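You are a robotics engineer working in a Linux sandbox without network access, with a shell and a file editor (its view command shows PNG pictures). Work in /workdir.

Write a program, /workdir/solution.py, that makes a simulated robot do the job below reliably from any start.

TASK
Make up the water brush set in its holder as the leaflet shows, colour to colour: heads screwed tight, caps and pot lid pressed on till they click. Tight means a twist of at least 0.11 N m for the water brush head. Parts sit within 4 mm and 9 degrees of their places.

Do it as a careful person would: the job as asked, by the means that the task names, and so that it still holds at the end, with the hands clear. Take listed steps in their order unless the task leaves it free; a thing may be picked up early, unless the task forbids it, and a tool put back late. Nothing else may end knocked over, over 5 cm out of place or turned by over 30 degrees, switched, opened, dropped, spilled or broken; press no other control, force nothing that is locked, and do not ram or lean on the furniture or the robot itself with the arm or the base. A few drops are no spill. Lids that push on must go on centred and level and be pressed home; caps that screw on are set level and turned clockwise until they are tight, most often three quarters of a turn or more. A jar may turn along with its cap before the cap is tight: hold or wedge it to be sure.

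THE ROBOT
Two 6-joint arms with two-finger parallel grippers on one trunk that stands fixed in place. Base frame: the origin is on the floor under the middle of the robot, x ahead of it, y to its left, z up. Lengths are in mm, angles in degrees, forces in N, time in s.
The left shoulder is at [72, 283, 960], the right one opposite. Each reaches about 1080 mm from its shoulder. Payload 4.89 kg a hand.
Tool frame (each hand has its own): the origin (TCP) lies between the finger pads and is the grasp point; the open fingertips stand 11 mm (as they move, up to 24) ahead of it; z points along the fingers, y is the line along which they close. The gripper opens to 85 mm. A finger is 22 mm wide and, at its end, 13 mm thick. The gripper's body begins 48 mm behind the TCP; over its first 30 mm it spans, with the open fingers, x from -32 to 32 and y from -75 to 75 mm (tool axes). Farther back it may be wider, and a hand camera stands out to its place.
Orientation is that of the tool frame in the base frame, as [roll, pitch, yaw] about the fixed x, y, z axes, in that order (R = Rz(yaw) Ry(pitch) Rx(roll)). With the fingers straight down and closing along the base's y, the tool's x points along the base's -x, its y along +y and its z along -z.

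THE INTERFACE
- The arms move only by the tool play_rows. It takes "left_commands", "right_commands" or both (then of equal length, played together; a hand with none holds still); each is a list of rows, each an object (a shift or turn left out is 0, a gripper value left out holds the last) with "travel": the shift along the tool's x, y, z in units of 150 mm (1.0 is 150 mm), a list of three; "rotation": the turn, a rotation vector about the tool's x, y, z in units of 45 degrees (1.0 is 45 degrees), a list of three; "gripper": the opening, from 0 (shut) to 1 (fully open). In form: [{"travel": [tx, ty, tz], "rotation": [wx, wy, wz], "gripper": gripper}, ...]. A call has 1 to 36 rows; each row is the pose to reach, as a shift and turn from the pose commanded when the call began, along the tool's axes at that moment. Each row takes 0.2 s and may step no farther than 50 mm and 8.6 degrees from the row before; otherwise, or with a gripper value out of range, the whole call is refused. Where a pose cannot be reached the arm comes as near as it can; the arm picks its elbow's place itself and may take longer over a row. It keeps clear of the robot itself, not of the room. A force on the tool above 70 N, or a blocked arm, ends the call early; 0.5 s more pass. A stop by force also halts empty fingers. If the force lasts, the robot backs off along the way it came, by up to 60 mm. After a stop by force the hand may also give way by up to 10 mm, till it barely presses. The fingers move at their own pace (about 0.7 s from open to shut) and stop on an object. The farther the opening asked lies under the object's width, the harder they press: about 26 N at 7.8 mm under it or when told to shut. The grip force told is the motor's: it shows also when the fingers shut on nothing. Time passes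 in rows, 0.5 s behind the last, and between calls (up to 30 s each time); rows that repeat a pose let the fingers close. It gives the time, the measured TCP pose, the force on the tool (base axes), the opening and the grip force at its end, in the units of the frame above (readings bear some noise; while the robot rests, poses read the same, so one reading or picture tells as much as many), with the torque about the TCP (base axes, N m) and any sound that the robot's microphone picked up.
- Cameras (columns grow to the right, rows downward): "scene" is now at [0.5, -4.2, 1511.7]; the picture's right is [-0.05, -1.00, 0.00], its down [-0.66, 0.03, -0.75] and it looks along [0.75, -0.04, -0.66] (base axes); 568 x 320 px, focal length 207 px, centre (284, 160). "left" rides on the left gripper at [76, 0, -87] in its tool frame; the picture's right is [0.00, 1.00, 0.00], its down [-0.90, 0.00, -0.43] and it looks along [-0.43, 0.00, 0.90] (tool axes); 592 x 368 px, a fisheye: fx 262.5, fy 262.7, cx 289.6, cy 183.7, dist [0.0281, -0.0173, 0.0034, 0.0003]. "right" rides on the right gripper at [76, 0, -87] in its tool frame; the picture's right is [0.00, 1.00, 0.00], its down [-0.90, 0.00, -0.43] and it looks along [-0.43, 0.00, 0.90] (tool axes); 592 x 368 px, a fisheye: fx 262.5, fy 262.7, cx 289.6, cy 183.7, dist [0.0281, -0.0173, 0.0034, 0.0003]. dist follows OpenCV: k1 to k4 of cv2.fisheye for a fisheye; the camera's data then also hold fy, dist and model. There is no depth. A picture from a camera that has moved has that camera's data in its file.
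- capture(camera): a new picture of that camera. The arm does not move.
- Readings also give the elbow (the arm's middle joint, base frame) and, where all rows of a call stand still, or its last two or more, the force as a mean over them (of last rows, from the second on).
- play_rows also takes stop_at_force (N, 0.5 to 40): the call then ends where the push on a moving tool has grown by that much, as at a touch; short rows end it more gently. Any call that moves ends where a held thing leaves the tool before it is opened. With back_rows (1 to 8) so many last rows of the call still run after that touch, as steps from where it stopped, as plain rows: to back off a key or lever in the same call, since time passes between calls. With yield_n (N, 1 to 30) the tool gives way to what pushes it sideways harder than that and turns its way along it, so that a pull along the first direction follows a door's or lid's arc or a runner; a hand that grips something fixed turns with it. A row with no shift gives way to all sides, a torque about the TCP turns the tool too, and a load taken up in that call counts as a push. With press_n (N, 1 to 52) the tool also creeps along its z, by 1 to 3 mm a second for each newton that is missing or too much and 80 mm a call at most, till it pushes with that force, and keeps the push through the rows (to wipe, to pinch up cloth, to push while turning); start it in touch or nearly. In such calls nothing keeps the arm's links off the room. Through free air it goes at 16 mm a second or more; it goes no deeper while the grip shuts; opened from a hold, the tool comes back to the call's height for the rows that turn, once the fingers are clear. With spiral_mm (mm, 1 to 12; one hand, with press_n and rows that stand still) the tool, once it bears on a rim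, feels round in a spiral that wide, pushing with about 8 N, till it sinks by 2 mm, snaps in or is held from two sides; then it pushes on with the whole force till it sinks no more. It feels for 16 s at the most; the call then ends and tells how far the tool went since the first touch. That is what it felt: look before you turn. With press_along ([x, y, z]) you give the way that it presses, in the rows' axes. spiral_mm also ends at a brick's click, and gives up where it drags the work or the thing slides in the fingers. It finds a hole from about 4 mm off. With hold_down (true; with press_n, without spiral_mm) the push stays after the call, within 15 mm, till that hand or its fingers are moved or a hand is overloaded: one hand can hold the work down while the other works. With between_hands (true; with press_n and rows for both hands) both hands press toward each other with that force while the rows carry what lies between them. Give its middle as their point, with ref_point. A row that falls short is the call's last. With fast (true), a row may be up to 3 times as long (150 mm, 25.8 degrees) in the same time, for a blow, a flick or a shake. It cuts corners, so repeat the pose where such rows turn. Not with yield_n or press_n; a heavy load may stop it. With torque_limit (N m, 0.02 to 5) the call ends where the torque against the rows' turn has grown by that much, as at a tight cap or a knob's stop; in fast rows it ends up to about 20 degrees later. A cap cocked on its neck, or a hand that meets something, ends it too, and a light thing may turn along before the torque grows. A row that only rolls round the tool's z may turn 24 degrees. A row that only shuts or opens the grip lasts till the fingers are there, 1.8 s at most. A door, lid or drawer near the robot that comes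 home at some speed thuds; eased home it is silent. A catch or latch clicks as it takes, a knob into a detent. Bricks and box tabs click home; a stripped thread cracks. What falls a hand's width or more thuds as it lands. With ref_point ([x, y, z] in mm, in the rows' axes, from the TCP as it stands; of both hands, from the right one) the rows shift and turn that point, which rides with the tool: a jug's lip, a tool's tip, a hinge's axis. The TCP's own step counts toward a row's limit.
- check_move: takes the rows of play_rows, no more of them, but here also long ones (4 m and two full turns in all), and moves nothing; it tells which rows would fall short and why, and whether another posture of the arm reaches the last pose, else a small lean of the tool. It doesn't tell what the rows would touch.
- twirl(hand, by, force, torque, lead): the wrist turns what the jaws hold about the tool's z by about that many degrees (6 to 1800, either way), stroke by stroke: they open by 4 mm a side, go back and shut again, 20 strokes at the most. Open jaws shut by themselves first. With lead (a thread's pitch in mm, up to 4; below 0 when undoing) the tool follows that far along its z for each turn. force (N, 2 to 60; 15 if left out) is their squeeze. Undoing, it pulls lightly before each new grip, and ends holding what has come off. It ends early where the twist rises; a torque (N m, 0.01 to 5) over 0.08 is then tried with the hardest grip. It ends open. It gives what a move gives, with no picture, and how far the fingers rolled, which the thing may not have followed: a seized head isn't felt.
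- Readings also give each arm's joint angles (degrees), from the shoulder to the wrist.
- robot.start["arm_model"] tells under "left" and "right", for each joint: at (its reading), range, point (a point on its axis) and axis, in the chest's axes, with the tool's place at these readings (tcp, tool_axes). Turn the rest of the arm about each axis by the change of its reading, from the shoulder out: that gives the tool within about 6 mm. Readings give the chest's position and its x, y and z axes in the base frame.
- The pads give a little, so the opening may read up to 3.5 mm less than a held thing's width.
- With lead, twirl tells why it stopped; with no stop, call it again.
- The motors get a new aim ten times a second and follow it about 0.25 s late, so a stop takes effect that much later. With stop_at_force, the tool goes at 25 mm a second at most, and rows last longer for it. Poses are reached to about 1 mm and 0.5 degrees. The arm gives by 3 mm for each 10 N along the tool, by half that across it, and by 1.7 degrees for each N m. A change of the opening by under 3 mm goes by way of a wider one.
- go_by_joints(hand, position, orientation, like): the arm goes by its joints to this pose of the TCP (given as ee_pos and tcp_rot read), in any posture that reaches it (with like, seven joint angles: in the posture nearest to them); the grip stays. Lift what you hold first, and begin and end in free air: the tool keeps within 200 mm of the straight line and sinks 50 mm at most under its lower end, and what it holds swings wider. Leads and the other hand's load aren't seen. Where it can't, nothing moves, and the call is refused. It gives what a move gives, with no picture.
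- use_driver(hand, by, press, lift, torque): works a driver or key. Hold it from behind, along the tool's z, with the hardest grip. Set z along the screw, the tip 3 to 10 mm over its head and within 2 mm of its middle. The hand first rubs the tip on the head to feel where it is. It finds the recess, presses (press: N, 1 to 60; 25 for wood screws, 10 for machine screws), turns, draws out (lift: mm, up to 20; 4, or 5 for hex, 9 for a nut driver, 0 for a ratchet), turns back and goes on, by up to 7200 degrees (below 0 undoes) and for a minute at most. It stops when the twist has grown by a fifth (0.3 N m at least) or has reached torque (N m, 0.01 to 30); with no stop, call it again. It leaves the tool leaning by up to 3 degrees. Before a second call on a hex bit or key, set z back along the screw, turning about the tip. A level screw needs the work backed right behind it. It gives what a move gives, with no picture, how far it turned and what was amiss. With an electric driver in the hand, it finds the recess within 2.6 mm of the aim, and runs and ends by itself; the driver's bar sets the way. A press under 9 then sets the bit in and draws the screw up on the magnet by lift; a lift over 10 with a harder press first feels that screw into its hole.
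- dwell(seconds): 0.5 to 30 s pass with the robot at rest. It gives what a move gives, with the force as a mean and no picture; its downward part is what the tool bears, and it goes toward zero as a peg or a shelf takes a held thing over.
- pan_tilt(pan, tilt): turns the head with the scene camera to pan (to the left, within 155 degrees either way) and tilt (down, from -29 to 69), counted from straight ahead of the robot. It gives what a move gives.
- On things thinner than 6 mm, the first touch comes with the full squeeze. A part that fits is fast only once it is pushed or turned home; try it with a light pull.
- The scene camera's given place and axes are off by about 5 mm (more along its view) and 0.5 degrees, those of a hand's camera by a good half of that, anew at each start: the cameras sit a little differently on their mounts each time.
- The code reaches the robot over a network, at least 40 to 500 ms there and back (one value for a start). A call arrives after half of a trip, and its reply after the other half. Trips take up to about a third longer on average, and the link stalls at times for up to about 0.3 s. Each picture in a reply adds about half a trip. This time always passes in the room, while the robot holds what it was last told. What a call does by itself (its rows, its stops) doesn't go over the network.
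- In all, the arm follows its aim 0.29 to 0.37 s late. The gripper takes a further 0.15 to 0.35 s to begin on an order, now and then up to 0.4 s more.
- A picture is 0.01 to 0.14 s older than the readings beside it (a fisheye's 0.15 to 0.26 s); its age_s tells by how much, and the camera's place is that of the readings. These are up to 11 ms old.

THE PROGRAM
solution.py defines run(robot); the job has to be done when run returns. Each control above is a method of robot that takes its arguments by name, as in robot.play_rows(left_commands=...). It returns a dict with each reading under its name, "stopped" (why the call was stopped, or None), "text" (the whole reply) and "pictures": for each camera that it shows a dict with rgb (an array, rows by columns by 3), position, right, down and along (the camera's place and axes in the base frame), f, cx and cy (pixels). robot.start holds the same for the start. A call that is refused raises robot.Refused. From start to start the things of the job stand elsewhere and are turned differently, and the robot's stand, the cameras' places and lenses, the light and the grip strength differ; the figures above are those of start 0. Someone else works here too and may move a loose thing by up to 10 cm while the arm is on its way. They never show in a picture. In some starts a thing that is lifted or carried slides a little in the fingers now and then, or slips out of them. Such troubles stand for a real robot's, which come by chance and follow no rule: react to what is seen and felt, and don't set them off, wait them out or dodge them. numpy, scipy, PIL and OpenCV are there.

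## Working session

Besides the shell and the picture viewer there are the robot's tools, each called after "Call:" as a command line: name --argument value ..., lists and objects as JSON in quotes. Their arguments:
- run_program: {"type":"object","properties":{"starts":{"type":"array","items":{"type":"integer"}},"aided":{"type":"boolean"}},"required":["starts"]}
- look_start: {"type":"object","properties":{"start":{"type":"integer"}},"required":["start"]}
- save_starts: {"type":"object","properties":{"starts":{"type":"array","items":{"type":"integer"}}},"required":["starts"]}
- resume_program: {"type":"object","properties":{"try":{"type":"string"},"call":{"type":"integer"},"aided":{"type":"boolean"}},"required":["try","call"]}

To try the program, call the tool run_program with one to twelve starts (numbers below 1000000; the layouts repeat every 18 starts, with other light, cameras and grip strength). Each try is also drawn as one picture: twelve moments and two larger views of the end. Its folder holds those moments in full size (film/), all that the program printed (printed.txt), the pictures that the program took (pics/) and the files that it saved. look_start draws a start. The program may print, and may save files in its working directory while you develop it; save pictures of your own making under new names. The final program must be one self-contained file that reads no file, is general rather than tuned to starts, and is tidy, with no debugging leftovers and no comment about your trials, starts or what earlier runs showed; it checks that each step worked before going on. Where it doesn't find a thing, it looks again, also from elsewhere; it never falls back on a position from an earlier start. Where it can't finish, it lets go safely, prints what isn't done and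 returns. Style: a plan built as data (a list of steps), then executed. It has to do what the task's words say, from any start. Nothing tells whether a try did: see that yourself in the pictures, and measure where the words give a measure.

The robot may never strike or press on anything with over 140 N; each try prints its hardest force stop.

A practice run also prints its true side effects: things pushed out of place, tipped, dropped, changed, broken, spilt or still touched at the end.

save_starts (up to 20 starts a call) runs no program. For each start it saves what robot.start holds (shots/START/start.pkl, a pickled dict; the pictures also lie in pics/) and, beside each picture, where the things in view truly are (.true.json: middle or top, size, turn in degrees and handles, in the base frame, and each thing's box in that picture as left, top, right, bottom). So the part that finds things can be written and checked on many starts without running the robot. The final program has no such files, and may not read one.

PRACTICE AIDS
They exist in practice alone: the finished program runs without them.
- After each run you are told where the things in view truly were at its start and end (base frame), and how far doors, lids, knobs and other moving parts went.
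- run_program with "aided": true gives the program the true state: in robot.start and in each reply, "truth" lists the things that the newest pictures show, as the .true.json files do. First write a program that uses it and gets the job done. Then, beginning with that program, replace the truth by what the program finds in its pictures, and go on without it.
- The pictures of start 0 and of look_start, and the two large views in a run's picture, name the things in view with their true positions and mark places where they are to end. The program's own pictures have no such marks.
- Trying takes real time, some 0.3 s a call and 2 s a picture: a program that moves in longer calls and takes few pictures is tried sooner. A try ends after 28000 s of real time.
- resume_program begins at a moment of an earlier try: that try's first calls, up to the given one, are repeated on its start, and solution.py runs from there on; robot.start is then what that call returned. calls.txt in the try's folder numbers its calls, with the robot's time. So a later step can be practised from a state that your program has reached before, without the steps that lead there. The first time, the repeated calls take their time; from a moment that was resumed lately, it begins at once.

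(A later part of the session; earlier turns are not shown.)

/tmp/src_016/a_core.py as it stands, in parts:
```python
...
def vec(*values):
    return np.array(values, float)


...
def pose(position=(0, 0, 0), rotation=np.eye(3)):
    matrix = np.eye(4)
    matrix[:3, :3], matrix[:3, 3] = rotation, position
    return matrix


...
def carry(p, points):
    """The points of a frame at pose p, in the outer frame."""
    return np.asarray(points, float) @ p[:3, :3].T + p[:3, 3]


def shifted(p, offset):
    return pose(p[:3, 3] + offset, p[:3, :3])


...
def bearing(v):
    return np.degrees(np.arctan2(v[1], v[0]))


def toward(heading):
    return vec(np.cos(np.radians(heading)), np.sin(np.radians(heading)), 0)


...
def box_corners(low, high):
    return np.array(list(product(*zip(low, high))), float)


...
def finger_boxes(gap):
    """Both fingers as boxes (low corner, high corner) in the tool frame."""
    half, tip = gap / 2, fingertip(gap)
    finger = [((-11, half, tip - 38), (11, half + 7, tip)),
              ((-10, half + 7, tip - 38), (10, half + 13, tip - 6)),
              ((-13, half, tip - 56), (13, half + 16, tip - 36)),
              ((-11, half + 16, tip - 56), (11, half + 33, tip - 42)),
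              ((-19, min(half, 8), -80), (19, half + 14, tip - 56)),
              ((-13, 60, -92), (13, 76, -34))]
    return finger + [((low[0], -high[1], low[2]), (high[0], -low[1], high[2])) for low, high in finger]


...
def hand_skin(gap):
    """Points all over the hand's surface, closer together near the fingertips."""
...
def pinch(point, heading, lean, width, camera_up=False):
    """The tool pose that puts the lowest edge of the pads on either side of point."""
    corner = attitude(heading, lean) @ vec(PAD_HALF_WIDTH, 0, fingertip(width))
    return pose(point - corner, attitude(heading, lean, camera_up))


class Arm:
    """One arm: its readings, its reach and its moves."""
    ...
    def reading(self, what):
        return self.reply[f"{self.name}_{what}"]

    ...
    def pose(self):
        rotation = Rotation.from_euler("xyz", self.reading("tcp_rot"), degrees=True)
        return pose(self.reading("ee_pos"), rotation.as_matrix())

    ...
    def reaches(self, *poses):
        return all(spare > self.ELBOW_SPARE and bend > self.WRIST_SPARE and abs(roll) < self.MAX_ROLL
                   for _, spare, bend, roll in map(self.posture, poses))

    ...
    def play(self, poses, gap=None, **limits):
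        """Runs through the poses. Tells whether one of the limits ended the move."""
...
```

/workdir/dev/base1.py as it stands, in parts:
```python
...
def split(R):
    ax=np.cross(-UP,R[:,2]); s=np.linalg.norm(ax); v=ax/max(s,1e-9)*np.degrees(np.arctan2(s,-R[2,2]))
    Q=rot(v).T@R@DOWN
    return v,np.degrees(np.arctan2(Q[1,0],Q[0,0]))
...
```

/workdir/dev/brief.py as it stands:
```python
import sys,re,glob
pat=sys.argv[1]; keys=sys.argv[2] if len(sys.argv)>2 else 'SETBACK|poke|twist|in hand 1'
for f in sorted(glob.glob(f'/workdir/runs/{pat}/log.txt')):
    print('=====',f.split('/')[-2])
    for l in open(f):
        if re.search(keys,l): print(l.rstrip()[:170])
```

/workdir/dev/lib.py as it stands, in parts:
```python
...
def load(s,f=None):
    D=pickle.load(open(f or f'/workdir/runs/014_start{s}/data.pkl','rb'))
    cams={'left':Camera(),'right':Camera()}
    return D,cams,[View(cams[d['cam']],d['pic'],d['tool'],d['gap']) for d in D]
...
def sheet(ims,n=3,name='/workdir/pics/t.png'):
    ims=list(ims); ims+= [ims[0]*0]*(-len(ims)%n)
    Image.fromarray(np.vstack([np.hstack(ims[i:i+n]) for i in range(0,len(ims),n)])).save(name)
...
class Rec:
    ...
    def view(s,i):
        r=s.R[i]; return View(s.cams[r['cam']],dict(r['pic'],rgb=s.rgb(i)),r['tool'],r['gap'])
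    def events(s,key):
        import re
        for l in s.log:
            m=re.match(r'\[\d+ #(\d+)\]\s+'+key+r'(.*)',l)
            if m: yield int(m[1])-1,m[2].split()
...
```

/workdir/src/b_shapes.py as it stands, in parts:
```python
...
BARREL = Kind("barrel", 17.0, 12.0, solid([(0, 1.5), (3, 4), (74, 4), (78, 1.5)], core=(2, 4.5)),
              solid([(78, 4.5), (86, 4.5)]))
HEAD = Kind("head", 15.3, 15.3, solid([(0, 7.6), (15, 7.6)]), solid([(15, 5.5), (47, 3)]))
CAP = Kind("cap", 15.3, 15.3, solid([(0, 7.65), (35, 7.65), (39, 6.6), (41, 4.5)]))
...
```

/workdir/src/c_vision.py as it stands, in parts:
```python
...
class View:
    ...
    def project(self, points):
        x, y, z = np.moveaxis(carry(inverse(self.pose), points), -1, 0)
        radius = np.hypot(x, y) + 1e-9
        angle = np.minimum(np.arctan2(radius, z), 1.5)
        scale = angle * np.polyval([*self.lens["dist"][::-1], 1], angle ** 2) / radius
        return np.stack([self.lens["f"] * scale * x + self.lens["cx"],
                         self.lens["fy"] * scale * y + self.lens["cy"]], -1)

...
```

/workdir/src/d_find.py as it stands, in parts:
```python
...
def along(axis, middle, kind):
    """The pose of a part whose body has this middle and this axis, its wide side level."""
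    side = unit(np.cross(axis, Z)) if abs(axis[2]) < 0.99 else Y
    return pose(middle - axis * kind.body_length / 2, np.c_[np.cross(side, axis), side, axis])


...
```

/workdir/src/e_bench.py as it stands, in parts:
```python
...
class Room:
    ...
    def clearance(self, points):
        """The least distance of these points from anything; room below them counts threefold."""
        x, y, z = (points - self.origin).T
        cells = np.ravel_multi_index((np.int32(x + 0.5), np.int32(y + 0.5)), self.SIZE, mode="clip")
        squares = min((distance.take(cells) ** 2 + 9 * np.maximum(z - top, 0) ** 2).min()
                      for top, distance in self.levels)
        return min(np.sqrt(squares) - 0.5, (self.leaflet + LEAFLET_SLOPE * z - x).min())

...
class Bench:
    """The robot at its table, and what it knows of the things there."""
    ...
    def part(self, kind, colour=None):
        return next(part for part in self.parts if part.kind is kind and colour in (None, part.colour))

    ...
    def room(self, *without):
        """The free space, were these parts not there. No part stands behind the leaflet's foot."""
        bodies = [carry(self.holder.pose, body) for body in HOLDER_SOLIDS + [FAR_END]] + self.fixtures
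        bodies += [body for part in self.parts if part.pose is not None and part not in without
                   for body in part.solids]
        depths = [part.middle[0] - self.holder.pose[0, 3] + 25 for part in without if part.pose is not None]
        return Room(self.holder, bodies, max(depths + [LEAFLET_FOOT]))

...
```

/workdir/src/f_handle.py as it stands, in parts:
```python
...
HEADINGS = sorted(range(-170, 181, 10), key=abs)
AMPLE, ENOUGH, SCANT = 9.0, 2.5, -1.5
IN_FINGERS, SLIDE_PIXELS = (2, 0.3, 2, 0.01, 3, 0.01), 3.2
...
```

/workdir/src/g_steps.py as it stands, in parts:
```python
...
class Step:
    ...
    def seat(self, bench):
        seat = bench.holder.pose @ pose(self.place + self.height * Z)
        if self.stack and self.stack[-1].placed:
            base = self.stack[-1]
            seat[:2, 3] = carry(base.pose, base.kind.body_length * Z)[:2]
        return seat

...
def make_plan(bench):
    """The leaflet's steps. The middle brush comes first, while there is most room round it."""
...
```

```bash
cd /workdir; python dev/brief.py '017_*' 'in hand 1' | awk '/=====/{s=$2;next} {for(i=1;i<=NF;i++) if($i=="slide") v=$(i+1); if (v>2.2) print s, $0}' | cut -c1-140; echo; grep -B3 -A3 -E 'SETBACK.*(barrel)' runs/017_start22/log.txt | grep -v found | cut -c1-190; grep -B22 'SETBACK the red barrel' runs/017_start2/log.txt | cut -c1-150 | sed -n '1,9p;20,23p'; python dev/brief.py '017_*' 'review' | awk '/=====/{next} {print $4,$5,$6,$7,$8,$9,$10,$11}' | grep -v -E 'inf' | awk '{k=$2; n[k]++; if ($0 !~ /True/ ) next; if (c[k]++<4) print}' | head -24
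```

```text
017_start2 [224 #19] in hand 1 <off [-2.1 -0.5  0.9] tilt 0/4 z [790.0, 877.0]> slide 3.41 match 0.88
017_start2 [438 #36] in hand 1 <off [-1.6 -0.3  0.5] tilt 0/3 z [790.0, 877.0]> slide 2.54 match 0.75
017_start27 [1143 #62] in hand 1 <off [ 0.8 -0.2  0.8] tilt 0/1 z [886.0, 928.0]> slide 2.32 match 0.93

[64 #12] fetch green barrel -inf None None
[64 #12] shift green barrel left margin 9.0 9.0 from [831.   85.4 745.8] to [835.7  90.7 745.8] -105
[89 #13] hover green barrel left match 0.91 moved [ 0.3 -0.  -0. ] before <off [ 0.4  0.5 -0.2] tilt 90/90 z [740.0, 752.0]> after <off [ 0.8  0.4 -0.2] tilt 90/90 z [740.0, 752.0]>
[93 #13] SETBACK something is in the way of the green barrel
[158 #24]    on_seat green barrel 0 [-0.  -0.1 -3.6] [-0. -0.] 0.0
[158 #24]    on_seat green barrel 4 [-0.2 -0.1  1. ] [-0.1 -0.1] 0.0
[158 #24]    on_seat green barrel 8 [0.  0.  7.9] [ 0. -0.] 0.0
--
[182 #25] hover green barrel left match 0.9 moved [-0.1  0.3 -0. ] before <off [ 0.6  0.4 -0.2] tilt 90/90 z [740.0, 752.0]> after <off [ 0.6  0.6 -0.2] tilt 90/90 z [740.0, 752.0]>
[191 #25] gripped green barrel left 17.3 30.9
[201 #25] put down green barrel height 4.48
[204 #25] SETBACK the green barrel came down on something
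[266 #36]    on_seat green barrel 0 [-0.1  0.  -2.8] [-0. -0.] 0.0
[266 #36]    on_seat green barrel 4 [-0.3 -0.   1.2] [-0.1 -0.1] 0.0
[266 #36]    on_seat green barrel 8 [-0.1  0.2  7.8] [0. 0.] 0.0
[409 #34] put down red barrel height 0.27
[412 #34] fetch red barrel 9.0 left 15
[416 #35] hover red barrel left match 0.92 moved [ 0.4  0.5 -0. ] before <off [-0.6 -0.3  0.1] tilt 90/90 z [740.0, 752.0]> after <off [-0.2  0.2  0.1
[426 #35] gripped red barrel left 16.8 36.9
[438 #35] above seat, margin 8.5 heading 0
[438 #36] in hand 1 <off [-1.6 -0.3  0.5] tilt 0/3 z [790.0, 877.0]> slide 2.54 match 0.75
[447 #36]    poke [0. 0.] foot [ 0.4  1.  28.2] []
[454 #36]    poke [0.9 0. ] foot [-0.6 -0.5 28.1] []
[463 #36]    poke [0.5 0.8] foot [ 0.5  0.  28.1] []
[542 #36]    poke [-0.9 -1.6] foot [-1.1 -1.4 28.2] []
[550 #36]    poke [ 0.3 -1.8] foot [ 0.1 -1.2 28. ] []
[558 #36]    poke [ 1.4 -1.2] foot [ 0.7 -1.  28. ] []
[558 #36] SETBACK the red barrel does not find its seat
green cap [ 0.4 0.1 -0. ] True
blue cap [0.5 0.3 0.3] True True 
red cap [ 0.6 1.3 -0.2] True True
green cap [ 0.4 0.1 -0.1] True True
white pot [-0.8 -0.4 0.4] True False 
white pot [0.3 1. 0.3] True False 
white pot [0.6 1.2 0.2] True False 
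white pot [0.5 0.9 0.5] True False 
green barrel [-0.4 0.2 -0.7] True False 
blue barrel [-0.6 -0.2 -0.5] True False 
red barrel [-0.5 -0.5 -0.9] True False 
green barrel [-0.5 -0. -0.7] True False 
green head [ 0. -0.5 -1. ] True
blue head [-0.4 0.7 0.1] True True 
green head [ 0.2 -0.5 -0.6] True True
blue head [-0.1 0.8 0.4] True True 
yellow lid [ 0.7 -0.6 0.6] True True
yellow lid [0.6 0.2 0.6] True True 
yellow lid [0.4 0.3 0.6] True True 
```

```bash
cd /workdir; grep -E 'green barrel' runs/017_start22/log.txt | grep -v on_seat | head -14| cut -c1-170; sed -n 28,36p runs/017_start22/calls.txt; cat > /tmp/a.py <<'E'
exec(open('dev/lib.py').read())
r=Rec('017_start22')
for i in (12,13,14,24,25):
    print(i,r.R[i]['time'],r.R[i]['tool'][:3,3],r.R[i]['tool'][:3,2],r.R[i]['tool'][:3,0],[(t['centre'],t['yaw'],t['tilt']) for t in r.R[i]['truth'] if 'barrel' in t['name']])
print(r.holder)
print([ (t['name'],t['centre'],t.get('size')) for t in r.R[12]['truth'] if 'water' not in t['name']])
E
python /tmp/a.py; ls runs/017_start22/film
```

```text
[64 #12] found green barrel [831.   85.4 745.8] 0.8 <off [ 0.4  0.5 -0.2] tilt 90/90 z [740.0, 752.0]>
[64 #12] fetch green barrel -inf None None
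[64 #12] shift green barrel left margin 9.0 9.0 from [831.   85.4 745.8] to [835.7  90.7 745.8] -105
[89 #13] hover green barrel left match 0.91 moved [ 0.3 -0.  -0. ] before <off [ 0.4  0.5 -0.2] tilt 90/90 z [740.0, 752.0]> after <off [ 0.8  0.4 -0.2] tilt 90/90 z [740
[93 #13] SETBACK something is in the way of the green barrel
[158 #24] found green barrel [831.2  85.3 745.8] 0.8 <off [ 0.6  0.4 -0.2] tilt 90/90 z [740.0, 752.0]>
[158 #24] review green barrel [-92.7  85.3  -2. ] False False
[158 #24] fetch green barrel -inf None None
[158 #24] shift green barrel left margin 9.0 9.0 from [831.2  85.3 745.8] to [835.7  90.7 745.8] -105
[182 #25] hover green barrel left match 0.9 moved [-0.1  0.3 -0. ] before <off [ 0.6  0.4 -0.2] tilt 90/90 z [740.0, 752.0]> after <off [ 0.6  0.6 -0.2] tilt 90/90 z [740
[191 #25] gripped green barrel left 17.3 30.9
[201 #25] put down green barrel height 4.48
[204 #25] SETBACK the green barrel came down on something
[266 #36] found green barrel [835.4  90.  745.8] 0.9 <off [-0.6 -0.1 -0.2] tilt 90/90 z [740.0, 752.0]>
28 89.0 s play_rows
29 89.0 s capture
30 93.0 s play_rows
31 94.5 s play_rows
32 96.4 s play_rows
33 100.5 s play_rows
34 104.2 s play_rows
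35 104.3 s capture
36 108.9 s play_rows
12 89.0 [831.2  86.2 826.1] [ 0. -0. -1.] [-0.86 -0.51 -0.  ] [([852.0, 185.0, 746.0], -85.0, 90), ([834.0, 87.0, 746.0], -59.0, 90), ([742.0, 178.0, 746.0], -70.0, 90)]
13 104.2 [ 760.3 -220.3  906. ] [ 0.09  0.   -1.  ] [-1.    0.   -0.09] [([852.0, 185.0, 746.0], -85.0, 90), ([834.0, 87.0, 746.0], -59.0, 90), ([742.0, 178.0, 746.0], -70.0, 90)]
14 108.9 [ 800.7 -209.8  905.7] [ 0.   -0.01 -1.  ] [-0.18  0.98 -0.01] [([852.0, 185.0, 746.0], -85.0, 90), ([834.0, 87.0, 746.0], -59.0, 90), ([742.0, 178.0, 746.0], -70.0, 90)]
24 181.6 [831.5  85.8 824.6] [ 0. -0. -1.] [-0.86 -0.51  0.  ] [([852.0, 185.0, 746.0], -85.0, 90), ([834.0, 87.0, 746.0], -59.0, 90), ([742.0, 178.0, 746.0], -70.0, 90)]
25 212.0 [ 759.9 -219.4  906.6] [ 0.09  0.   -1.  ] [-1.   -0.   -0.09] [([852.0, 185.0, 746.0], -85.0, 90), ([837.0, 94.0, 746.0], -15.0, 90), ([742.0, 178.0, 746.0], -70.0, 90)]
Holder(pose=array([[  1.  ,   0.  ,   0.  , 890.49],
       [ -0.  ,   1.  ,  -0.  , -20.06],
       [ -0.  ,   0.  ,   1.  , 775.83],
       [  0.  ,   0.  ,   0.  ,   1.  ]]), colours=('blue', 'green', 'red'))
[('thin brush', [812.0, 233.0, 755.0], [7.0, 7.0, 170.0]), ('peg board', [762.0, -65.0, 747.0], [125.0, 80.0, 15.0]), ('thick brush', [812.0, 260.0, 757.0], [12.0, 12.0, 170.0]), ('thick brush', [812.0, 289.0, 757.0], [12.0, 12.0, 170.0])]
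00_0s.png
01_51s.png
02_101s.png
03_154s.png
04_242s.png
05_364s.png
06_460s.png
07_636s.png
08_879s.png
09_1146s.png
10_1271s.png
11_1411s.png
```

```bash
cd /workdir; cat > dev/probe_tail.py <<'E'

def run(robot):
    arm = Arm.__new__(Arm); arm.robot, arm.name, arm.sounds = robot, 'left', ''
    arm.reply = robot.dwell(seconds=0.5)
    top = arm.pose
    np.set_printoptions(precision=1, suppress=True)
    print('top', top[:3, 3], arm.reading('joint angles'), arm.gap)
    for step in (5, 5, 5, 5, 2.5, 2.5):
        goal = shifted(top, -60 * Z)
        n = int(60 / step) + 1
        t0 = arm.reply['time']
        hit = arm.play([shifted(top, -60 * Z * t) for t in np.arange(1, n + 1) / n], stop_at_force=6)
        print(step, hit, round(arm.reply['time'] - t0, 1), (arm.pose - goal)[:3, 3], arm.reading('wrist_force'), arm.reading('joint angles'), arm.reply['stopped'])
        arm.play([arm.pose @ pose(-20 * Z), top, top])
E
cat src/a_core.py dev/probe_tail.py > solution.py
```

```text
(no output)
```

Call:
resume_program --try "runs/017_start22" --call 28 --aided true

```text
start 22: the program ran to its end; ended at 124 s after 13 calls; force stops 0; side effects: none; picture: runs/018_start22/film.png
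truly, at the start (base frame, mm): water brush barrel middle [852.0, 185.0, 746.0], turned -85.0 degrees; water brush barrel middle [834.0, 87.0, 746.0], turned -59.0 degrees; water brush barrel middle [742.0, 178.0, 746.0], turned -70.0 degrees; water pot middle [712.0, -219.0, 761.0], turned -158.0 degrees; water brush head middle [715.0, 65.0, 763.0], turned 173.0 degrees; water brush cap middle [843.0, -90.0, 760.0], turned -147.0 degrees; water brush head middle [778.0, -196.0, 763.0], turned 80.0 degrees; water brush cap middle [782.0, -257.0, 760.0], turned -177.0 degrees; water brush head middle [755.0, 68.0, 762.0], turned -88.0 degrees; water brush cap middle [703.0, -166.0, 760.0], turned -97.0 degrees; water pot lid middle [845.0, -200.0, 746.0], turned 54.0 degrees; thick brush middle [812.0, 260.0, 757.0], turned -90.0 degrees; thick brush middle [812.0, 289.0, 757.0], turned -90.0 degrees; thin brush middle [812.0, 233.0, 755.0], turned -90.0 degrees; notched board middle [797.0, 305.0, 748.0], turned -90.0 degrees; thin brush middle [812.0, 320.0, 755.0], turned -90.0 degrees
truly, at the end (base frame, mm): water brush barrel middle [852.0, 185.0, 746.0], turned -85.0 degrees; water brush barrel middle [834.0, 87.0, 746.0], turned -59.0 degrees; water brush barrel middle [742.0, 178.0, 746.0], turned -70.0 degrees; water pot middle [712.0, -219.0, 761.0], turned -158.0 degrees; water brush head middle [715.0, 65.0, 763.0], turned 173.0 degrees; water brush cap middle [843.0, -90.0, 760.0], turned -147.0 degrees; water brush head middle [778.0, -196.0, 763.0], turned 80.0 degrees; water brush cap middle [782.0, -257.0, 760.0], turned -177.0 degrees; water brush head middle [755.0, 68.0, 762.0], turned -88.0 degrees; water brush cap middle [703.0, -166.0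, 760.0], turned -97.0 degrees; water pot lid middle [845.0, -200.0, 746.0], turned 54.0 degrees; thin brush middle [812.0, 233.0, 755.0], turned -90.0 degrees; peg board middle [762.0, -65.0, 747.0], turned -90.0 degrees; thick brush middle [812.0, 260.0, 757.0], turned -90.0 degrees; thick brush middle [812.0, 289.0, 757.0], turned -90.0 degrees; water brush leaflet middle [1034.0, -11.0, 873.0], turned -92.0 degrees
top [831.2  86.2 826.1] [14.2, 57.0, 0.0, 51.3, 108.6, 90.0, 45.0] 26.6
5 False 3.4 [ 0.2 -0.1  1. ] [-1.1, 1.0, 2.9] [14.2, 60.6, 0.0, 53.6, 114.7, 89.9, 44.9] None
5 True 3.6 [ 0.7 -0.1  1.4] [0.7, -0.6, -0.1] [14.2, 60.8, 0.0, 52.9, 113.9, 89.9, 45.0] stopped in row 13 (left hand): the force on the tool changed by as much as was asked; the commanded pose now lies on the row's line, as far along as the tool got
5 True 3.6 [ 0.1 -0.7  1.2] [0.5, -0.4, -0.7] [14.2, 60.6, 0.0, 53.4, 114.4, 89.8, 45.0] stopped in row 13 (left hand): the force on the tool changed by as much as was asked; the commanded pose now lies on the row's line, as far along as the tool got
5 False 3.4 [-0.2  0.5  1.4] [-1.7, 0.7, 4.6] [14.3, 60.5, 0.0, 53.7, 114.7, 90.2, 45.0] None
2.5 False 5.8 [ 1.  -0.5  1.1] [-1.7, 0.3, 4.0] [14.1, 60.8, 0.0, 53.1, 114.2, 89.6, 44.8] None
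2.5 False 5.8 [ 0.7 -1.   1.6] [-0.3, -0.4, 2.8] [14.3, 60.8, 0.0, 52.9, 114.0, 90.0, 45.0] None
```

```bash
cd /workdir; cat > /tmp/a.py <<'E'
exec(open('dev/lib.py').read())
r=Rec('017_start22'); ims=[]
for i in (7,10,12,24):
    v=r.view(i); c=v.project(vec([831,86,740]))[0]
    M=np.float32([[4,0,200-4*c[0]],[0,4,200-4*c[1]]]); im=cv2.warpAffine(v.lens['rgb'],M,(400,400),flags=cv2.INTER_CUBIC)
    g=r.R[12]['tool']@pose(60*Z)
    for b in (finger_boxes(27)[0],finger_boxes(27)[6]):
        P=carry(g,box_corners(*b)); P[:,2]=740
        for u in v.project(P): cv2.circle(im,tuple(np.int32(M@[*u,1]).tolist()),2,(255,0,255),-1)
    ims.append(im[::-1,::-1])
sheet(ims,4)
E
python /tmp/a.py; python dev/brief.py '01[567]_*' 'put down' | awk '/=====/{next}{printf "%s:%s ", $6, $NF}'
```

```text
barrel:12.14 barrel:-0.06 barrel:0.74 barrel:-0.34 barrel:0.03 barrel:-0.07 barrel:-0.19 barrel:0.21 barrel:-0.49 barrel:0.39 lid:4.2 barrel:0.09 barrel:-0.71 barrel:0.59 barrel:0.83 barrel:-0.57 barrel:0.0 barrel:-0.67 barrel:1.36 barrel:-0.01 barrel:-0.31 barrel:0.52 barrel:0.22 barrel:1.22 head:-0.88 barrel:2.62 barrel:-0.48 barrel:0.82 barrel:-0.63 barrel:0.4 barrel:4.1 barrel:1.3 barrel:0.2 barrel:-0.03 barrel:-0.13 pot:-3.2 barrel:0.29 barrel:-0.39 barrel:3.81 cap:-0.52 barrel:0.22 barrel:0.75 barrel:-0.05 lid:0.7 lid:0.1 lid:0.4 lid:0.5 lid:0.4 lid:0.1 lid:-0.1 barrel:0.12 barrel:0.42 barrel:0.65 barrel:0.24 barrel:0.24 barrel:-0.16 barrel:0.31 barrel:0.58 barrel:0.48 barrel:-0.08 barrel:-0.18 barrel:0.12 head:0.72 barrel:-0.53 barrel:-0.1 barrel:4.0 barrel:0.27 barrel:3.1 lid:1.37 lid:-0.13 lid:-0.03 lid:0.17 lid:-0.03 lid:0.97 lid:-0.13 lid:0.97 lid:0.87 lid:0.27 lid:0.07 lid:0.57 lid:0.17 lid:0.47 lid:-0.03 lid:-0.43 lid:0.17 lid:0.27 lid:1.07 lid:0.07 lid:-0.63 lid:0.27 lid:-0.53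 lid:-0.53 lid:-0.63 lid:-0.03 lid:0.07 lid:0.17 lid:0.67 lid:0.47 lid:-0.23 lid:-0.33 lid:0.17 lid:0.47 lid:-0.03 lid:0.17 barrel:-0.62 barrel:-0.22 barrel:0.68 barrel:4.48 barrel:-0.12 barrel:0.58 barrel:0.33 barrel:0.43 barrel:0.03 barrel:0.55 barrel:-0.73 barrel:0.87 barrel:-0.03 barrel:0.6 barrel:0.9 lid:8.45 barrel:0.01 barrel:0.36 barrel:-0.17 
```

View /workdir/pics/t.png

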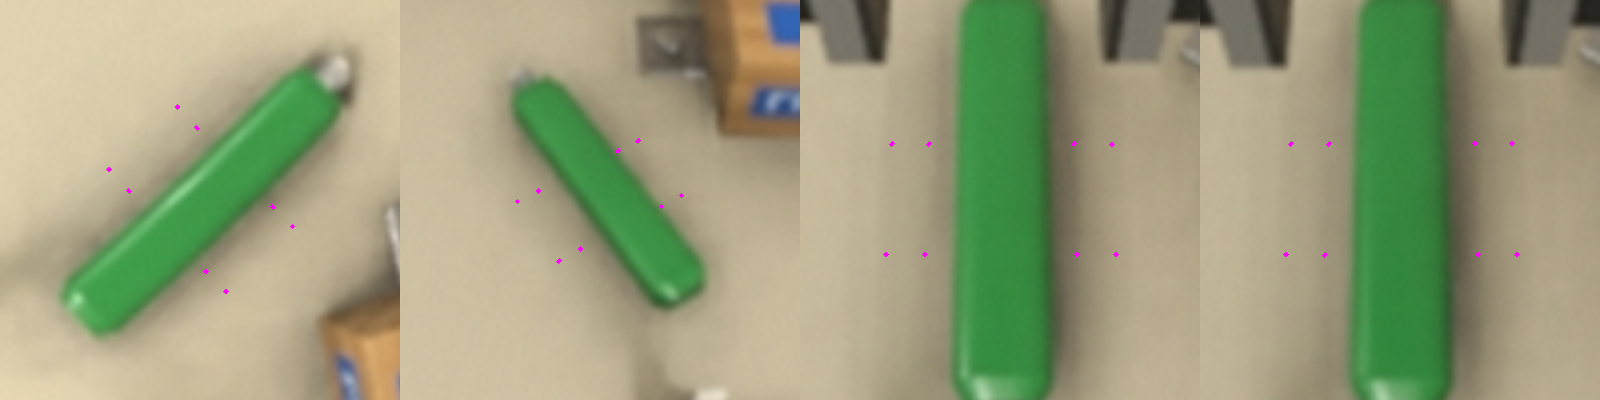

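```bash
cd /workdir; cat > /tmp/a.py <<'E'
exec(open('dev/lib.py').read())
for f in sorted(glob.glob('runs/016_*/records.pkl')):
    r=Rec(f.split('/')[1])
    for i,w in r.events('in hand 0'):
        R=r.R[i]; T=R['tool']
        if R['load'][0]=='barrel' and T[2,2]<-0.8:
            low=carry(T,hand_skin(round(R['gap'])))[:,2].min()
            print(f.split('/')[1],R['cam'],T[:3,3],'lean',round(np.degrees(np.arccos(-T[2,2]))),'x',round(bearing(T[:,0])),'lowest',round(low,1),'holder',r.holder.pose[:3,3])
E
python /tmp/a.py; python - <<'E'
import json,glob
f=glob.glob('/workdir/shots/4/pics/*scene*.true.json') or glob.glob('/workdir/shots/*/pics/*scene*.true.json')
print(f[0]); d=json.load(open(f[0])); d=d if isinstance(d,list) else d.get('things',d)
for t in d: print(t['name'],t.get('centre'),t.get('size'),t.get('foot_top_z'))
E
```

```text
016_start1 left [802.4  44.7 767.2] lean 15 x -175 lowest 741.1 holder [940.72 -20.11 775.97]
016_start1 left [795.7 154.5 765.7] lean 0 x 166 lowest 741.5 holder [940.72 -20.11 775.97]
016_start10 left [684.1 140.5 765.4] lean 0 x -179 lowest 741.3 holder [840.66  79.88 775.69]
016_start10 left [691.1 191.5 764.7] lean 0 x 172 lowest 740.4 holder [840.66  79.88 775.69]
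016_start10 left [753.6 262.9 767.5] lean 15 x 171 lowest 741.4 holder [840.66  79.88 775.69]
016_start11 left [729.  125.2 765.2] lean 0 x 162 lowest 741.1 holder [840.64  29.96 775.72]
016_start11 left [780.7 144.3 764.2] lean 0 x -155 lowest 739.9 holder [840.64  29.96 775.72]
016_start11 left [693.8 202.4 765.4] lean 0 x 158 lowest 741.2 holder [840.64  29.96 775.72]
016_start13 left [752.6  17.4 765.8] lean 0 x 141 lowest 741.6 holder [890.65 -20.04 775.48]
016_start13 left [747.  105.1 764.7] lean 0 x 178 lowest 740.4 holder [890.65 -20.04 775.48]
016_start13 left [776.3 165.1 764.4] lean 0 x 177 lowest 740.3 holder [890.65 -20.04 775.48]
016_start16 left [663.8 121.5 768.9] lean 15 x -179 lowest 742.8 holder [840.73  79.86 776.02]
016_start16 left [800.6 218.8 765.2] lean 0 x 179 lowest 741.0 holder [840.73  79.86 776.02]
016_start16 left [727.1 245.2 764.8] lean 0 x -162 lowest 740.7 holder [840.73  79.86 776.02]
016_start17 left [766.9  19.1 765.8] lean 0 x -177 lowest 741.7 holder [890.67 -20.28 775.99]
016_start17 left [792.4  88.7 765.3] lean 0 x 174 lowest 741.2 holder [890.67 -20.28 775.99]
016_start17 left [751.3 135.4 766.4] lean 0 x 178 lowest 742.2 holder [890.67 -20.28 775.99]
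016_start2 left [770.6  27.  767.2] lean 15 x 176 lowest 741.0 holder [890.51 -20.11 775.91]
016_start3 left [685.   42.1 765.8] lean 0 x -161 lowest 741.7 holder [840.61 -20.02 775.88]
016_start3 left [738.5 101.1 765. ] lean 0 x 178 lowest 740.9 holder [840.61 -20.02 775.88]
016_start3 left [767.  161.5 766.1] lean 0 x 155 lowest 741.9 holder [840.61 -20.02 775.88]
016_start4 left [885.6 121.5 764.6] lean 0 x -151 lowest 740.4 holder [890.52 -19.96 775.54]
016_start4 left [871.5 187.2 764.9] lean 0 x -175 lowest 740.7 holder [890.52 -19.96 775.54]
016_start4 left [739.8 176.8 764.6] lean 0 x -160 lowest 740.4 holder [890.52 -19.96 775.54]
016_start7 left [748.4  82.7 767. ] lean 15 x 7 lowest 740.8 holder [890.67  30.01 775.59]
016_start7 left [797.2 144.9 764.5] lean 0 x -170 lowest 740.3 holder [890.67  30.01 775.59]
016_start7 left [703.7 185.8 765.3] lean 0 x -175 lowest 741.1 holder [890.67  30.01 775.59]
/workdir/shots/4/pics/000_scene.true.json
water brush barrel [852.0, 185.0, 746.0] [17.0, 12.0, 86.0] [740.0, 752.0]
water brush barrel [834.0, 87.0, 746.0] [17.0, 12.0, 86.0] [740.0, 752.0]
water brush barrel [742.0, 178.0, 746.0] [17.0, 12.0, 86.0] [740.0, 752.0]
water pot [712.0, -219.0, 761.0] [44.0, 44.0, 42.0] [740.0, 782.0]
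water brush head [715.0, 65.0, 763.0] [16.0, 16.0, 47.0] [740.0, 787.0]
water brush cap [843.0, -90.0, 760.0] [16.0, 16.0, 41.0] [740.0, 781.0]
water brush head [778.0, -196.0, 763.0] [16.0, 16.0, 47.0] [740.0, 787.0]
water brush cap [782.0, -257.0, 760.0] [16.0, 16.0, 41.0] [740.0, 781.0]
water brush head [755.0, 68.0, 762.0] [16.0, 16.0, 45.0] [740.0, 785.0]
water brush cap [703.0, -166.0, 760.0] [16.0, 16.0, 41.0] [740.0, 781.0]
water pot lid [845.0, -200.0, 746.0] [51.0, 51.0, 11.0] [740.0, 751.0]
thick brush [812.0, 289.0, 757.0] [12.0, 12.0, 170.0] [750.0, 765.0]
thick brush [812.0, 260.0, 757.0] [12.0, 12.0, 170.0] [750.0, 765.0]
thin brush [812.0, 320.0, 755.0] [7.0, 7.0, 170.0] [751.0, 760.0]
thin brush [812.0, 233.0, 755.0] [7.0, 7.0, 170.0] [751.0, 760.0]
notched board [797.0, 305.0, 748.0] [172.0, 110.0, 17.0] [740.0, 757.0]
```

View /workdir/runs/018_start22/film.png

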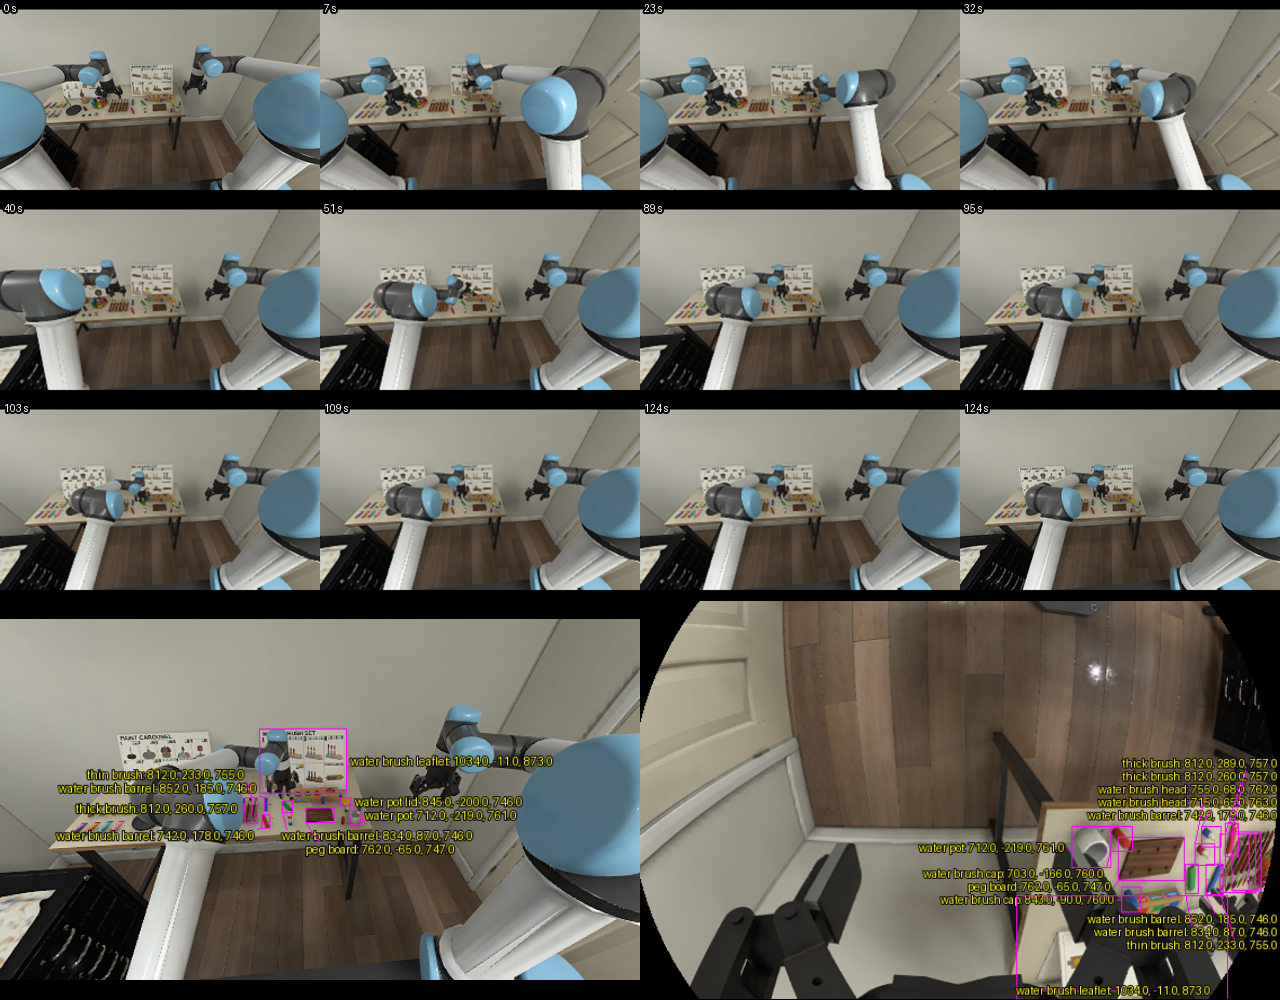

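```bash
cd /workdir; python - <<'E'
def sub(f,a,b):
    s=open(f).read(); assert s.count(a)==1,(f,a,s.count(a)); open(f,'w').write(s.replace(a,b))
sub('src/a_core.py','''              ((-13, half, tip - 56), (13, half + 16, tip - 36)),
              ((-11, half + 16, tip - 56), (11, half + 33, tip - 42)),
''','''              ((-10, half + 13, tip - 38), (10, half + 19, tip - 17)),
              ((-10, half + 19, tip - 38), (10, half + 25, tip - 28)),
              ((-13, half, tip - 56), (13, half + 16, tip - 36)),
              ((-11, half + 16, tip - 56), (11, half + 33, tip - 38)),
''')
sub('src/f_handle.py','9.0, 2.5, -1.5','9.0, 2.5, 0.5')
E
cat dev/t6.py; cat > dev/t11.py <<'E'
exec(open('dev/lib.py').read())
r=Rec('017_start15')
class Fake:
    start=pickle.load(open('shots/15/start.pkl','rb'))
b=Bench(Fake()); b.holder=r.holder; b.plan=make_plan(b)
def stage(n):
    for p in b.parts: p.pose=None; p.placed=False
    for s in b.plan[:n]: s.part.pose=s.seat(b); s.part.placed=True
def loose(kind,where,skews,leans):
    pts=carry(where,kind.skin); low=pts[:,2].min()
    for skew in skews:
      for (lean,behind),share,way,up in product(leans,(0.5,0.3,0.7,0.12,0.88),(0,180),(False,True)):
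        h=bearing(where[:,2])+way+skew; f,s=toward(h),toward(h+90)
        e=carry(where,share*kind.body_length*Z)-behind*f; e[2]=low+1.5
        d=pts-e; u=d@f; l=np.radians(lean)
        sel=(u<22*np.cos(l)+2)&(u*np.sin(l)-d[:,2]*np.cos(l)<2)&(-u*np.cos(l)-d[:,2]*np.sin(l)<2)
        v=(d@s)[sel]; w=v.max()-v.min()
        if w+8<=85: yield pinch(e+s*(v.max()+v.min())/2,h,lean,kind.width,up),int(w+8),skew
L=((0,11),(0,17),(15,9),(30,4),(45,0))
rng=np.random.default_rng(0)
for kind,n,zone in ((BARREL,1,'front'),(HEAD,4,'front'),(CAP,7,'front'),(HEAD,4,'top'),(CAP,7,'top')):
    stage(n); room=b.room(); res=[]; t=time.time()
    while len(res)<30:
        x,y=(rng.uniform(-95,-40),rng.uniform(-150,80)) if zone=='front' else (rng.uniform(-35,0),rng.uniform(-70,65))
        z=(-36 if zone=='front' else 0)+kind.depth/2
        where=along(toward(rng.uniform(0,360)),carry(b.holder.pose,(x,y,z)),kind)
        if room.clearance(carry(where,kind.skin)+3*Z*(zone=='top'))<0.4: continue
        first=999
        for tool,gap,skew in loose(kind,where,(0,20,-20,90,40,-40,65,-65),L):
            if room.clearance(carry(tool,hand_skin(gap)))>=2 and any(a.reaches(tool,shifted(tool,60*Z)) for a in b.arms.values()): first=abs(skew); break
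        res.append(first)
    print(kind.name,zone,{int(k):res.count(k) for k in sorted(set(res))},round(time.time()-t),flush=True)
E
python dev/t11.py
```

```text
# offline planning through all steps with a fake robot
exec(open('dev/lib.py').read())
class Fake:
    Refused=KeyError
    def __init__(s): s.start=pickle.load(open('shots/0/start.pkl','rb'))
W=pickle.load(open('dev/surveys.pkl','rb'))
K={k.name:k for k in (BARREL,HEAD,CAP,POT,LID)}
def setpose(arm,p):
    arm.reply=dict(arm.reply); arm.reply[arm.name+'_ee_pos']=p[:3,3]; arm.reply[arm.name+'_tcp_rot']=Rotation.from_matrix(p[:3,:3]).as_euler('xyz',degrees=True)
def play(self,poses,gap=None,**k):
    prev=self.pose
    for p in poses:
        d=inverse(prev)@p; assert np.linalg.norm(d[:3,3])<48 and np.linalg.norm(turn_of(d[:3,:3]))<8.3,(d[:3,3],turn_of(d[:3,:3])); prev=p
        assert abs(self.posture(p)[3])<175,self.posture(p)
    play.rows+=len(poses); play.top=max(play.top,max(p[2,3] for p in poses))
    setpose(self,poses[-1])
    if gap is not None: self.reply[self.name+'_finger_gap']=gap
Arm.play=play
def make(s):
    w=W[s]; b=Bench(Fake()); b.holder=Holder(*w['holder'])
    for (k,c,p),part in zip(w['parts'],b.parts): part.pose=p
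    board=[carry(w['board'],x) for x in [BOARD]+PEGS]
    b.fixtures=board+[np.c_[p[:,:2],np.full(len(p),b.table+28)] for p in w['strangers']]
    known=[carry(b.holder.pose,x) for x in HOLDER_SOLIDS]+board+[x for p in b.parts for x in p.solids]
    c=carry(inverse(b.holder.pose),np.vstack(known)); b.table_area=c.min(0),c.max(0)
    for a in b.arms.values(): setpose(a,a.rest)
    b.plan=make_plan(b); return b
def pick_up(b,arm,part,grasp):
    b.travel(arm,shifted(grasp,HOVER*Z),HANDLING[part.kind].gap); b.load=Load(arm,part,hold_of(grasp,part.pose),grasp); part.pose=None
def put_down(b,tool):
    b.travel(b.load.arm,shifted(tool,HOVER*Z)); b.load.part.pose=tool@b.load.hold; b.load=None
lines=[]
def log(*a): lines.append(' '.join(str(x) for x in a))
if __name__=='__main__':
  for s in [int(a) for a in sys.argv[1:]] or S:
    b=make(s); t=time.time(); print('=====',s,b.holder.pose[:3,3].round())
    for step in b.plan:
        lines.clear(); play.rows=play.top=0
        try:
            fetch(b,step); L=b.load
            sp,tool=plan_seating(b,step,L.arm,L.hold); b.travel(L.arm,shifted(tool,(HANDLING[step.part.kind].mouth+15)*Z))
            log('| seat',sp,round(bearing(tool[:,2])))
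            step.part.pose=tool@L.hold; step.part.placed=True; b.load=None; setpose(L.arm,shifted(tool,lift_off(step.part.kind)*Z))
            if step.part.kind is HEAD:
                a,st=plan_stroke(b,step); log('| stroke',a.name,st[0],st[-1])
        except Setback as e: log('SETBACK',e); b.load=None
        print(' ; '.join(lines).replace(str(step.part),'*'),'|',step.part,play.rows,round(play.top))
    print('time',round(time.time()-t))
barrel front {0: 25, 20: 2, 40: 1, 65: 2} 3
head front {0: 19, 20: 4, 40: 1, 65: 3, 90: 1, 999: 2} 6
cap front {0: 22, 20: 5, 40: 1, 90: 2} 3
head top {0: 13, 20: 6, 65: 1, 90: 7, 999: 3} 9
cap top {0: 11, 20: 7, 40: 1, 65: 1, 90: 7, 999: 3} 12
```

```bash
cd /workdir; for s in 18 2 22 15 8; do echo == $s; awk '/DROPPING/{p=1;k=$4" "$5} p&&/DONE/&&index($0,k){p=0} p{if ($0 !~ /found|review|on_seat|torques|twist|press|above/ || ($0 ~ /found/ && index($0,k))) print}' runs/017_start$s/log.txt | grep -v 'dropped on' | cut -c1-160 | head -14; done; grep -h 'found.*head.*tilt 90' runs/017_*/log.txt | sed 's/.*found//' | awk '{print $1,$(NF-3)}' | sort | uniq -c
```

```text
== 18
[492 #31] DROPPING blue head foot [796.6 -95.6 820.4]
[556 #42] found blue head [796.  -95.4 755.5] 0.74 <off [0.  0.6 0.5] tilt 0/0 z [748.0, 795.0]>
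[556 #42] fetch blue head 7.5 right 30
[575 #43] hover blue head right match 0.73 moved [ 0.3 -0.1  0. ] before <off [0.  0.6 0.5] tilt 0/0 z [748.0, 795.0]> after <off [0.3 0.5 0.5] tilt 0/0 z [748.
[581 #43] gripped blue head right 15.1 26.0
[588 #44] in hand 1 <off [-0.6  0.1 -0.4] tilt 0/0 z [849.0, 896.0]> slide 0.45 match 0.5
[592 #44]    poke [0. 0.] foot [0.7 0.4 4.1] []
[596 #45] let go blue head <off [0.9 0.5 0.1] tilt 0/0 z [831.0, 878.0]> <off [0.2 0.5 1.7] tilt 0/0 z [831.0, 878.0]> seat <off [ 0.2  0.1 -4. ] tilt 0/0 z [83
[596 #45] stroke left -10 -100
[614 #45] gripped blue head left 15.8 25.7
[803 #53] let go blue head <off [0.2 0.5 5.7] tilt 0/0 z [826.0, 873.0]> <off [-0.  -0.2  0.6] tilt 0/0 z [826.0, 873.0]> seat <off [ 0.2  0.1 -0. ] tilt 0/0 z 
[823 #54] DROPPING red head foot [882.4 -46.8 896.9]
[892 #65] found red head [786.4  17.1 747.6] 0.85 <off [-0.6  1.1  0.6] tilt 90/92 z [736.0, 758.0]>
[892 #65] fetch red head -0.5 left -94
== 2
[1457 #75] DROPPING green cap foot [ 858.  -191.3  877.3]
[1529 #86] found green cap [ 870.  -204.5  747.8] 0.5 <off [ 0.   0.5 -0.2] tilt 90/90 z [737.0, 759.0]>
[1529 #86] fetch green cap -inf None None
[1529 #86] shift yellow lid right margin 9.0 9.0 from [ 828.4 -184.2  745.6] to [ 803.7 -187.1  745.6] -180
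[1557 #87] hover yellow lid right match 0.88 moved [ 0.2 -0.  -0. ] before <off [ 0.4 -0.2 -0.4] tilt 0/0 z [740.0, 751.0]> after <off [ 0.6 -0.2 -0.4] tilt 0/0
[1568 #87] gripped yellow lid right 50.9 36.0
[1572 #87] DROPPING yellow lid foot [ 826.6 -184.4  801.1]
[1643 #98] found yellow lid [ 820.9 -198.7  745.6] 0.79 <off [-0.1  0.3 -0.4] tilt 0/0 z [740.0, 751.0]>
[1643 #98] fetch green cap -inf None None
[1643 #98] shift yellow lid right margin 9.0 9.0 from [ 820.9 -198.7  745.6] to [ 818.7 -187.1  745.6] -180
[1671 #99] hover yellow lid right match 0.86 moved [ 0.2  0.2 -0. ] before <off [-0.1  0.3 -0.4] tilt 0/0 z [740.0, 751.0]> after <off [ 0.1  0.4 -0.4] tilt 0/0
[1682 #99] gripped yellow lid right 50.6 36.7
[1693 #99] put down yellow lid height 1.37
[1697 #99] fetch green cap -inf None None
== 22
[1081 #69] DROPPING green cap foot [ 825.8 -160.9  871.6]
[1146 #80] found green cap [ 825.2 -161.3  760.3] 0.77 <off [ 0.2 -0.3  0.3] tilt 0/0 z [740.0, 781.0]>
[1146 #80] fetch green cap 9.0 right 0
[1166 #81] hover green cap right match 0.72 moved [ 0.3 -0.2  0. ] before <off [ 0.2 -0.3  0.3] tilt 0/0 z [740.0, 781.0]> after <off [ 0.5 -0.5  0.3] tilt 0/0 
[1172 #81] gripped green cap right 15.5 30.6
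[1178 #82] in hand 1 <off [-0.2  0.5 -0.7] tilt 0/0 z [890.0, 931.0]> slide 1.08 match 0.93
[1191 #82]    poke [0. 0.] foot [-0.1  0.9  0.7] []
[1203 #83] let go green cap <off [-0.3  0.7  0.5] tilt 0/0 z [843.0, 884.0]> <off [-0.3  0.2  0.5] tilt 0/0 z [843.0, 884.0]> seat <off [-0.2 -0.2 -0.2] tilt 0/
== 15
[510 #32] DROPPING blue head foot [890.  176.5 847.8]
[581 #43] stroke left -10 -105
[602 #43] gripped blue head left 15.5 38.5
[778 #49] let go blue head <off [-0.5  0.5  4.6] tilt 0/0 z [826.0, 873.0]> <off [-0.4  1.   1.3] tilt 0/0 z [826.0, 873.0]> seat <off [-0.5  0.5 -0.1] tilt 0/0
== 8
[306 #25] DROPPING green head foot [779.1 166.1 812.6]
[373 #36] found green head [750.8 160.9 749.2] 0.69 <off [-0.9 -0.5  1. ] tilt 98/103 z [730.0, 761.0]>
[373 #36] fetch green head 9.0 left 9
[392 #37] hover green head left match 0.82 moved [-0.1 -0.2  0. ] before <off [-0.9 -0.5  1. ] tilt 98/103 z [730.0, 761.0]> after <off [-1.1 -0.2  1. ] tilt 98
[398 #37] gripped green head left 15.3 24.1
[407 #38] in hand 1 <off [-1.4  0.5  0.1] tilt 0/4 z [847.0, 896.0]> slide 0.1 match 0.07
[414 #38]    poke [0. 0.] foot [-0.2  0.1  4.7] []
[418 #39] let go green head <off [ 0.  -0.5  0.7] tilt 0/0 z [831.0, 878.0]> <off [ 0.3 -0.7  0.4] tilt 0/0 z [831.0, 878.0]> seat <off [ 0.4 -0.7 -4. ] tilt 0/
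[418 #39] stroke left 20 -70
[428 #39] gripped green head left 15.6 23.9
[596 #44] let go green head <off [-0.7 -0.7  4.4] tilt 0/0 z [826.0, 873.0]> <off [-1.  -0.4  1.9] tilt 0/0 z [826.0, 873.0]> seat <off [-0.6 -0.7 -0. ] tilt 0/
[1137 #68] DROPPING blue cap foot [888.8  64.1 895.1]
[1203 #79] found blue cap [886.9  52.3 783.6] 0.65 <off [-0.1  0.3 -0.4] tilt 90/89 z [773.0, 795.0]>
[1203 #79] fetch blue cap -0.5 left 3
      9 blue 90/93
      7 green 90/84
      1 red 90/92
      7 red 90/97
```

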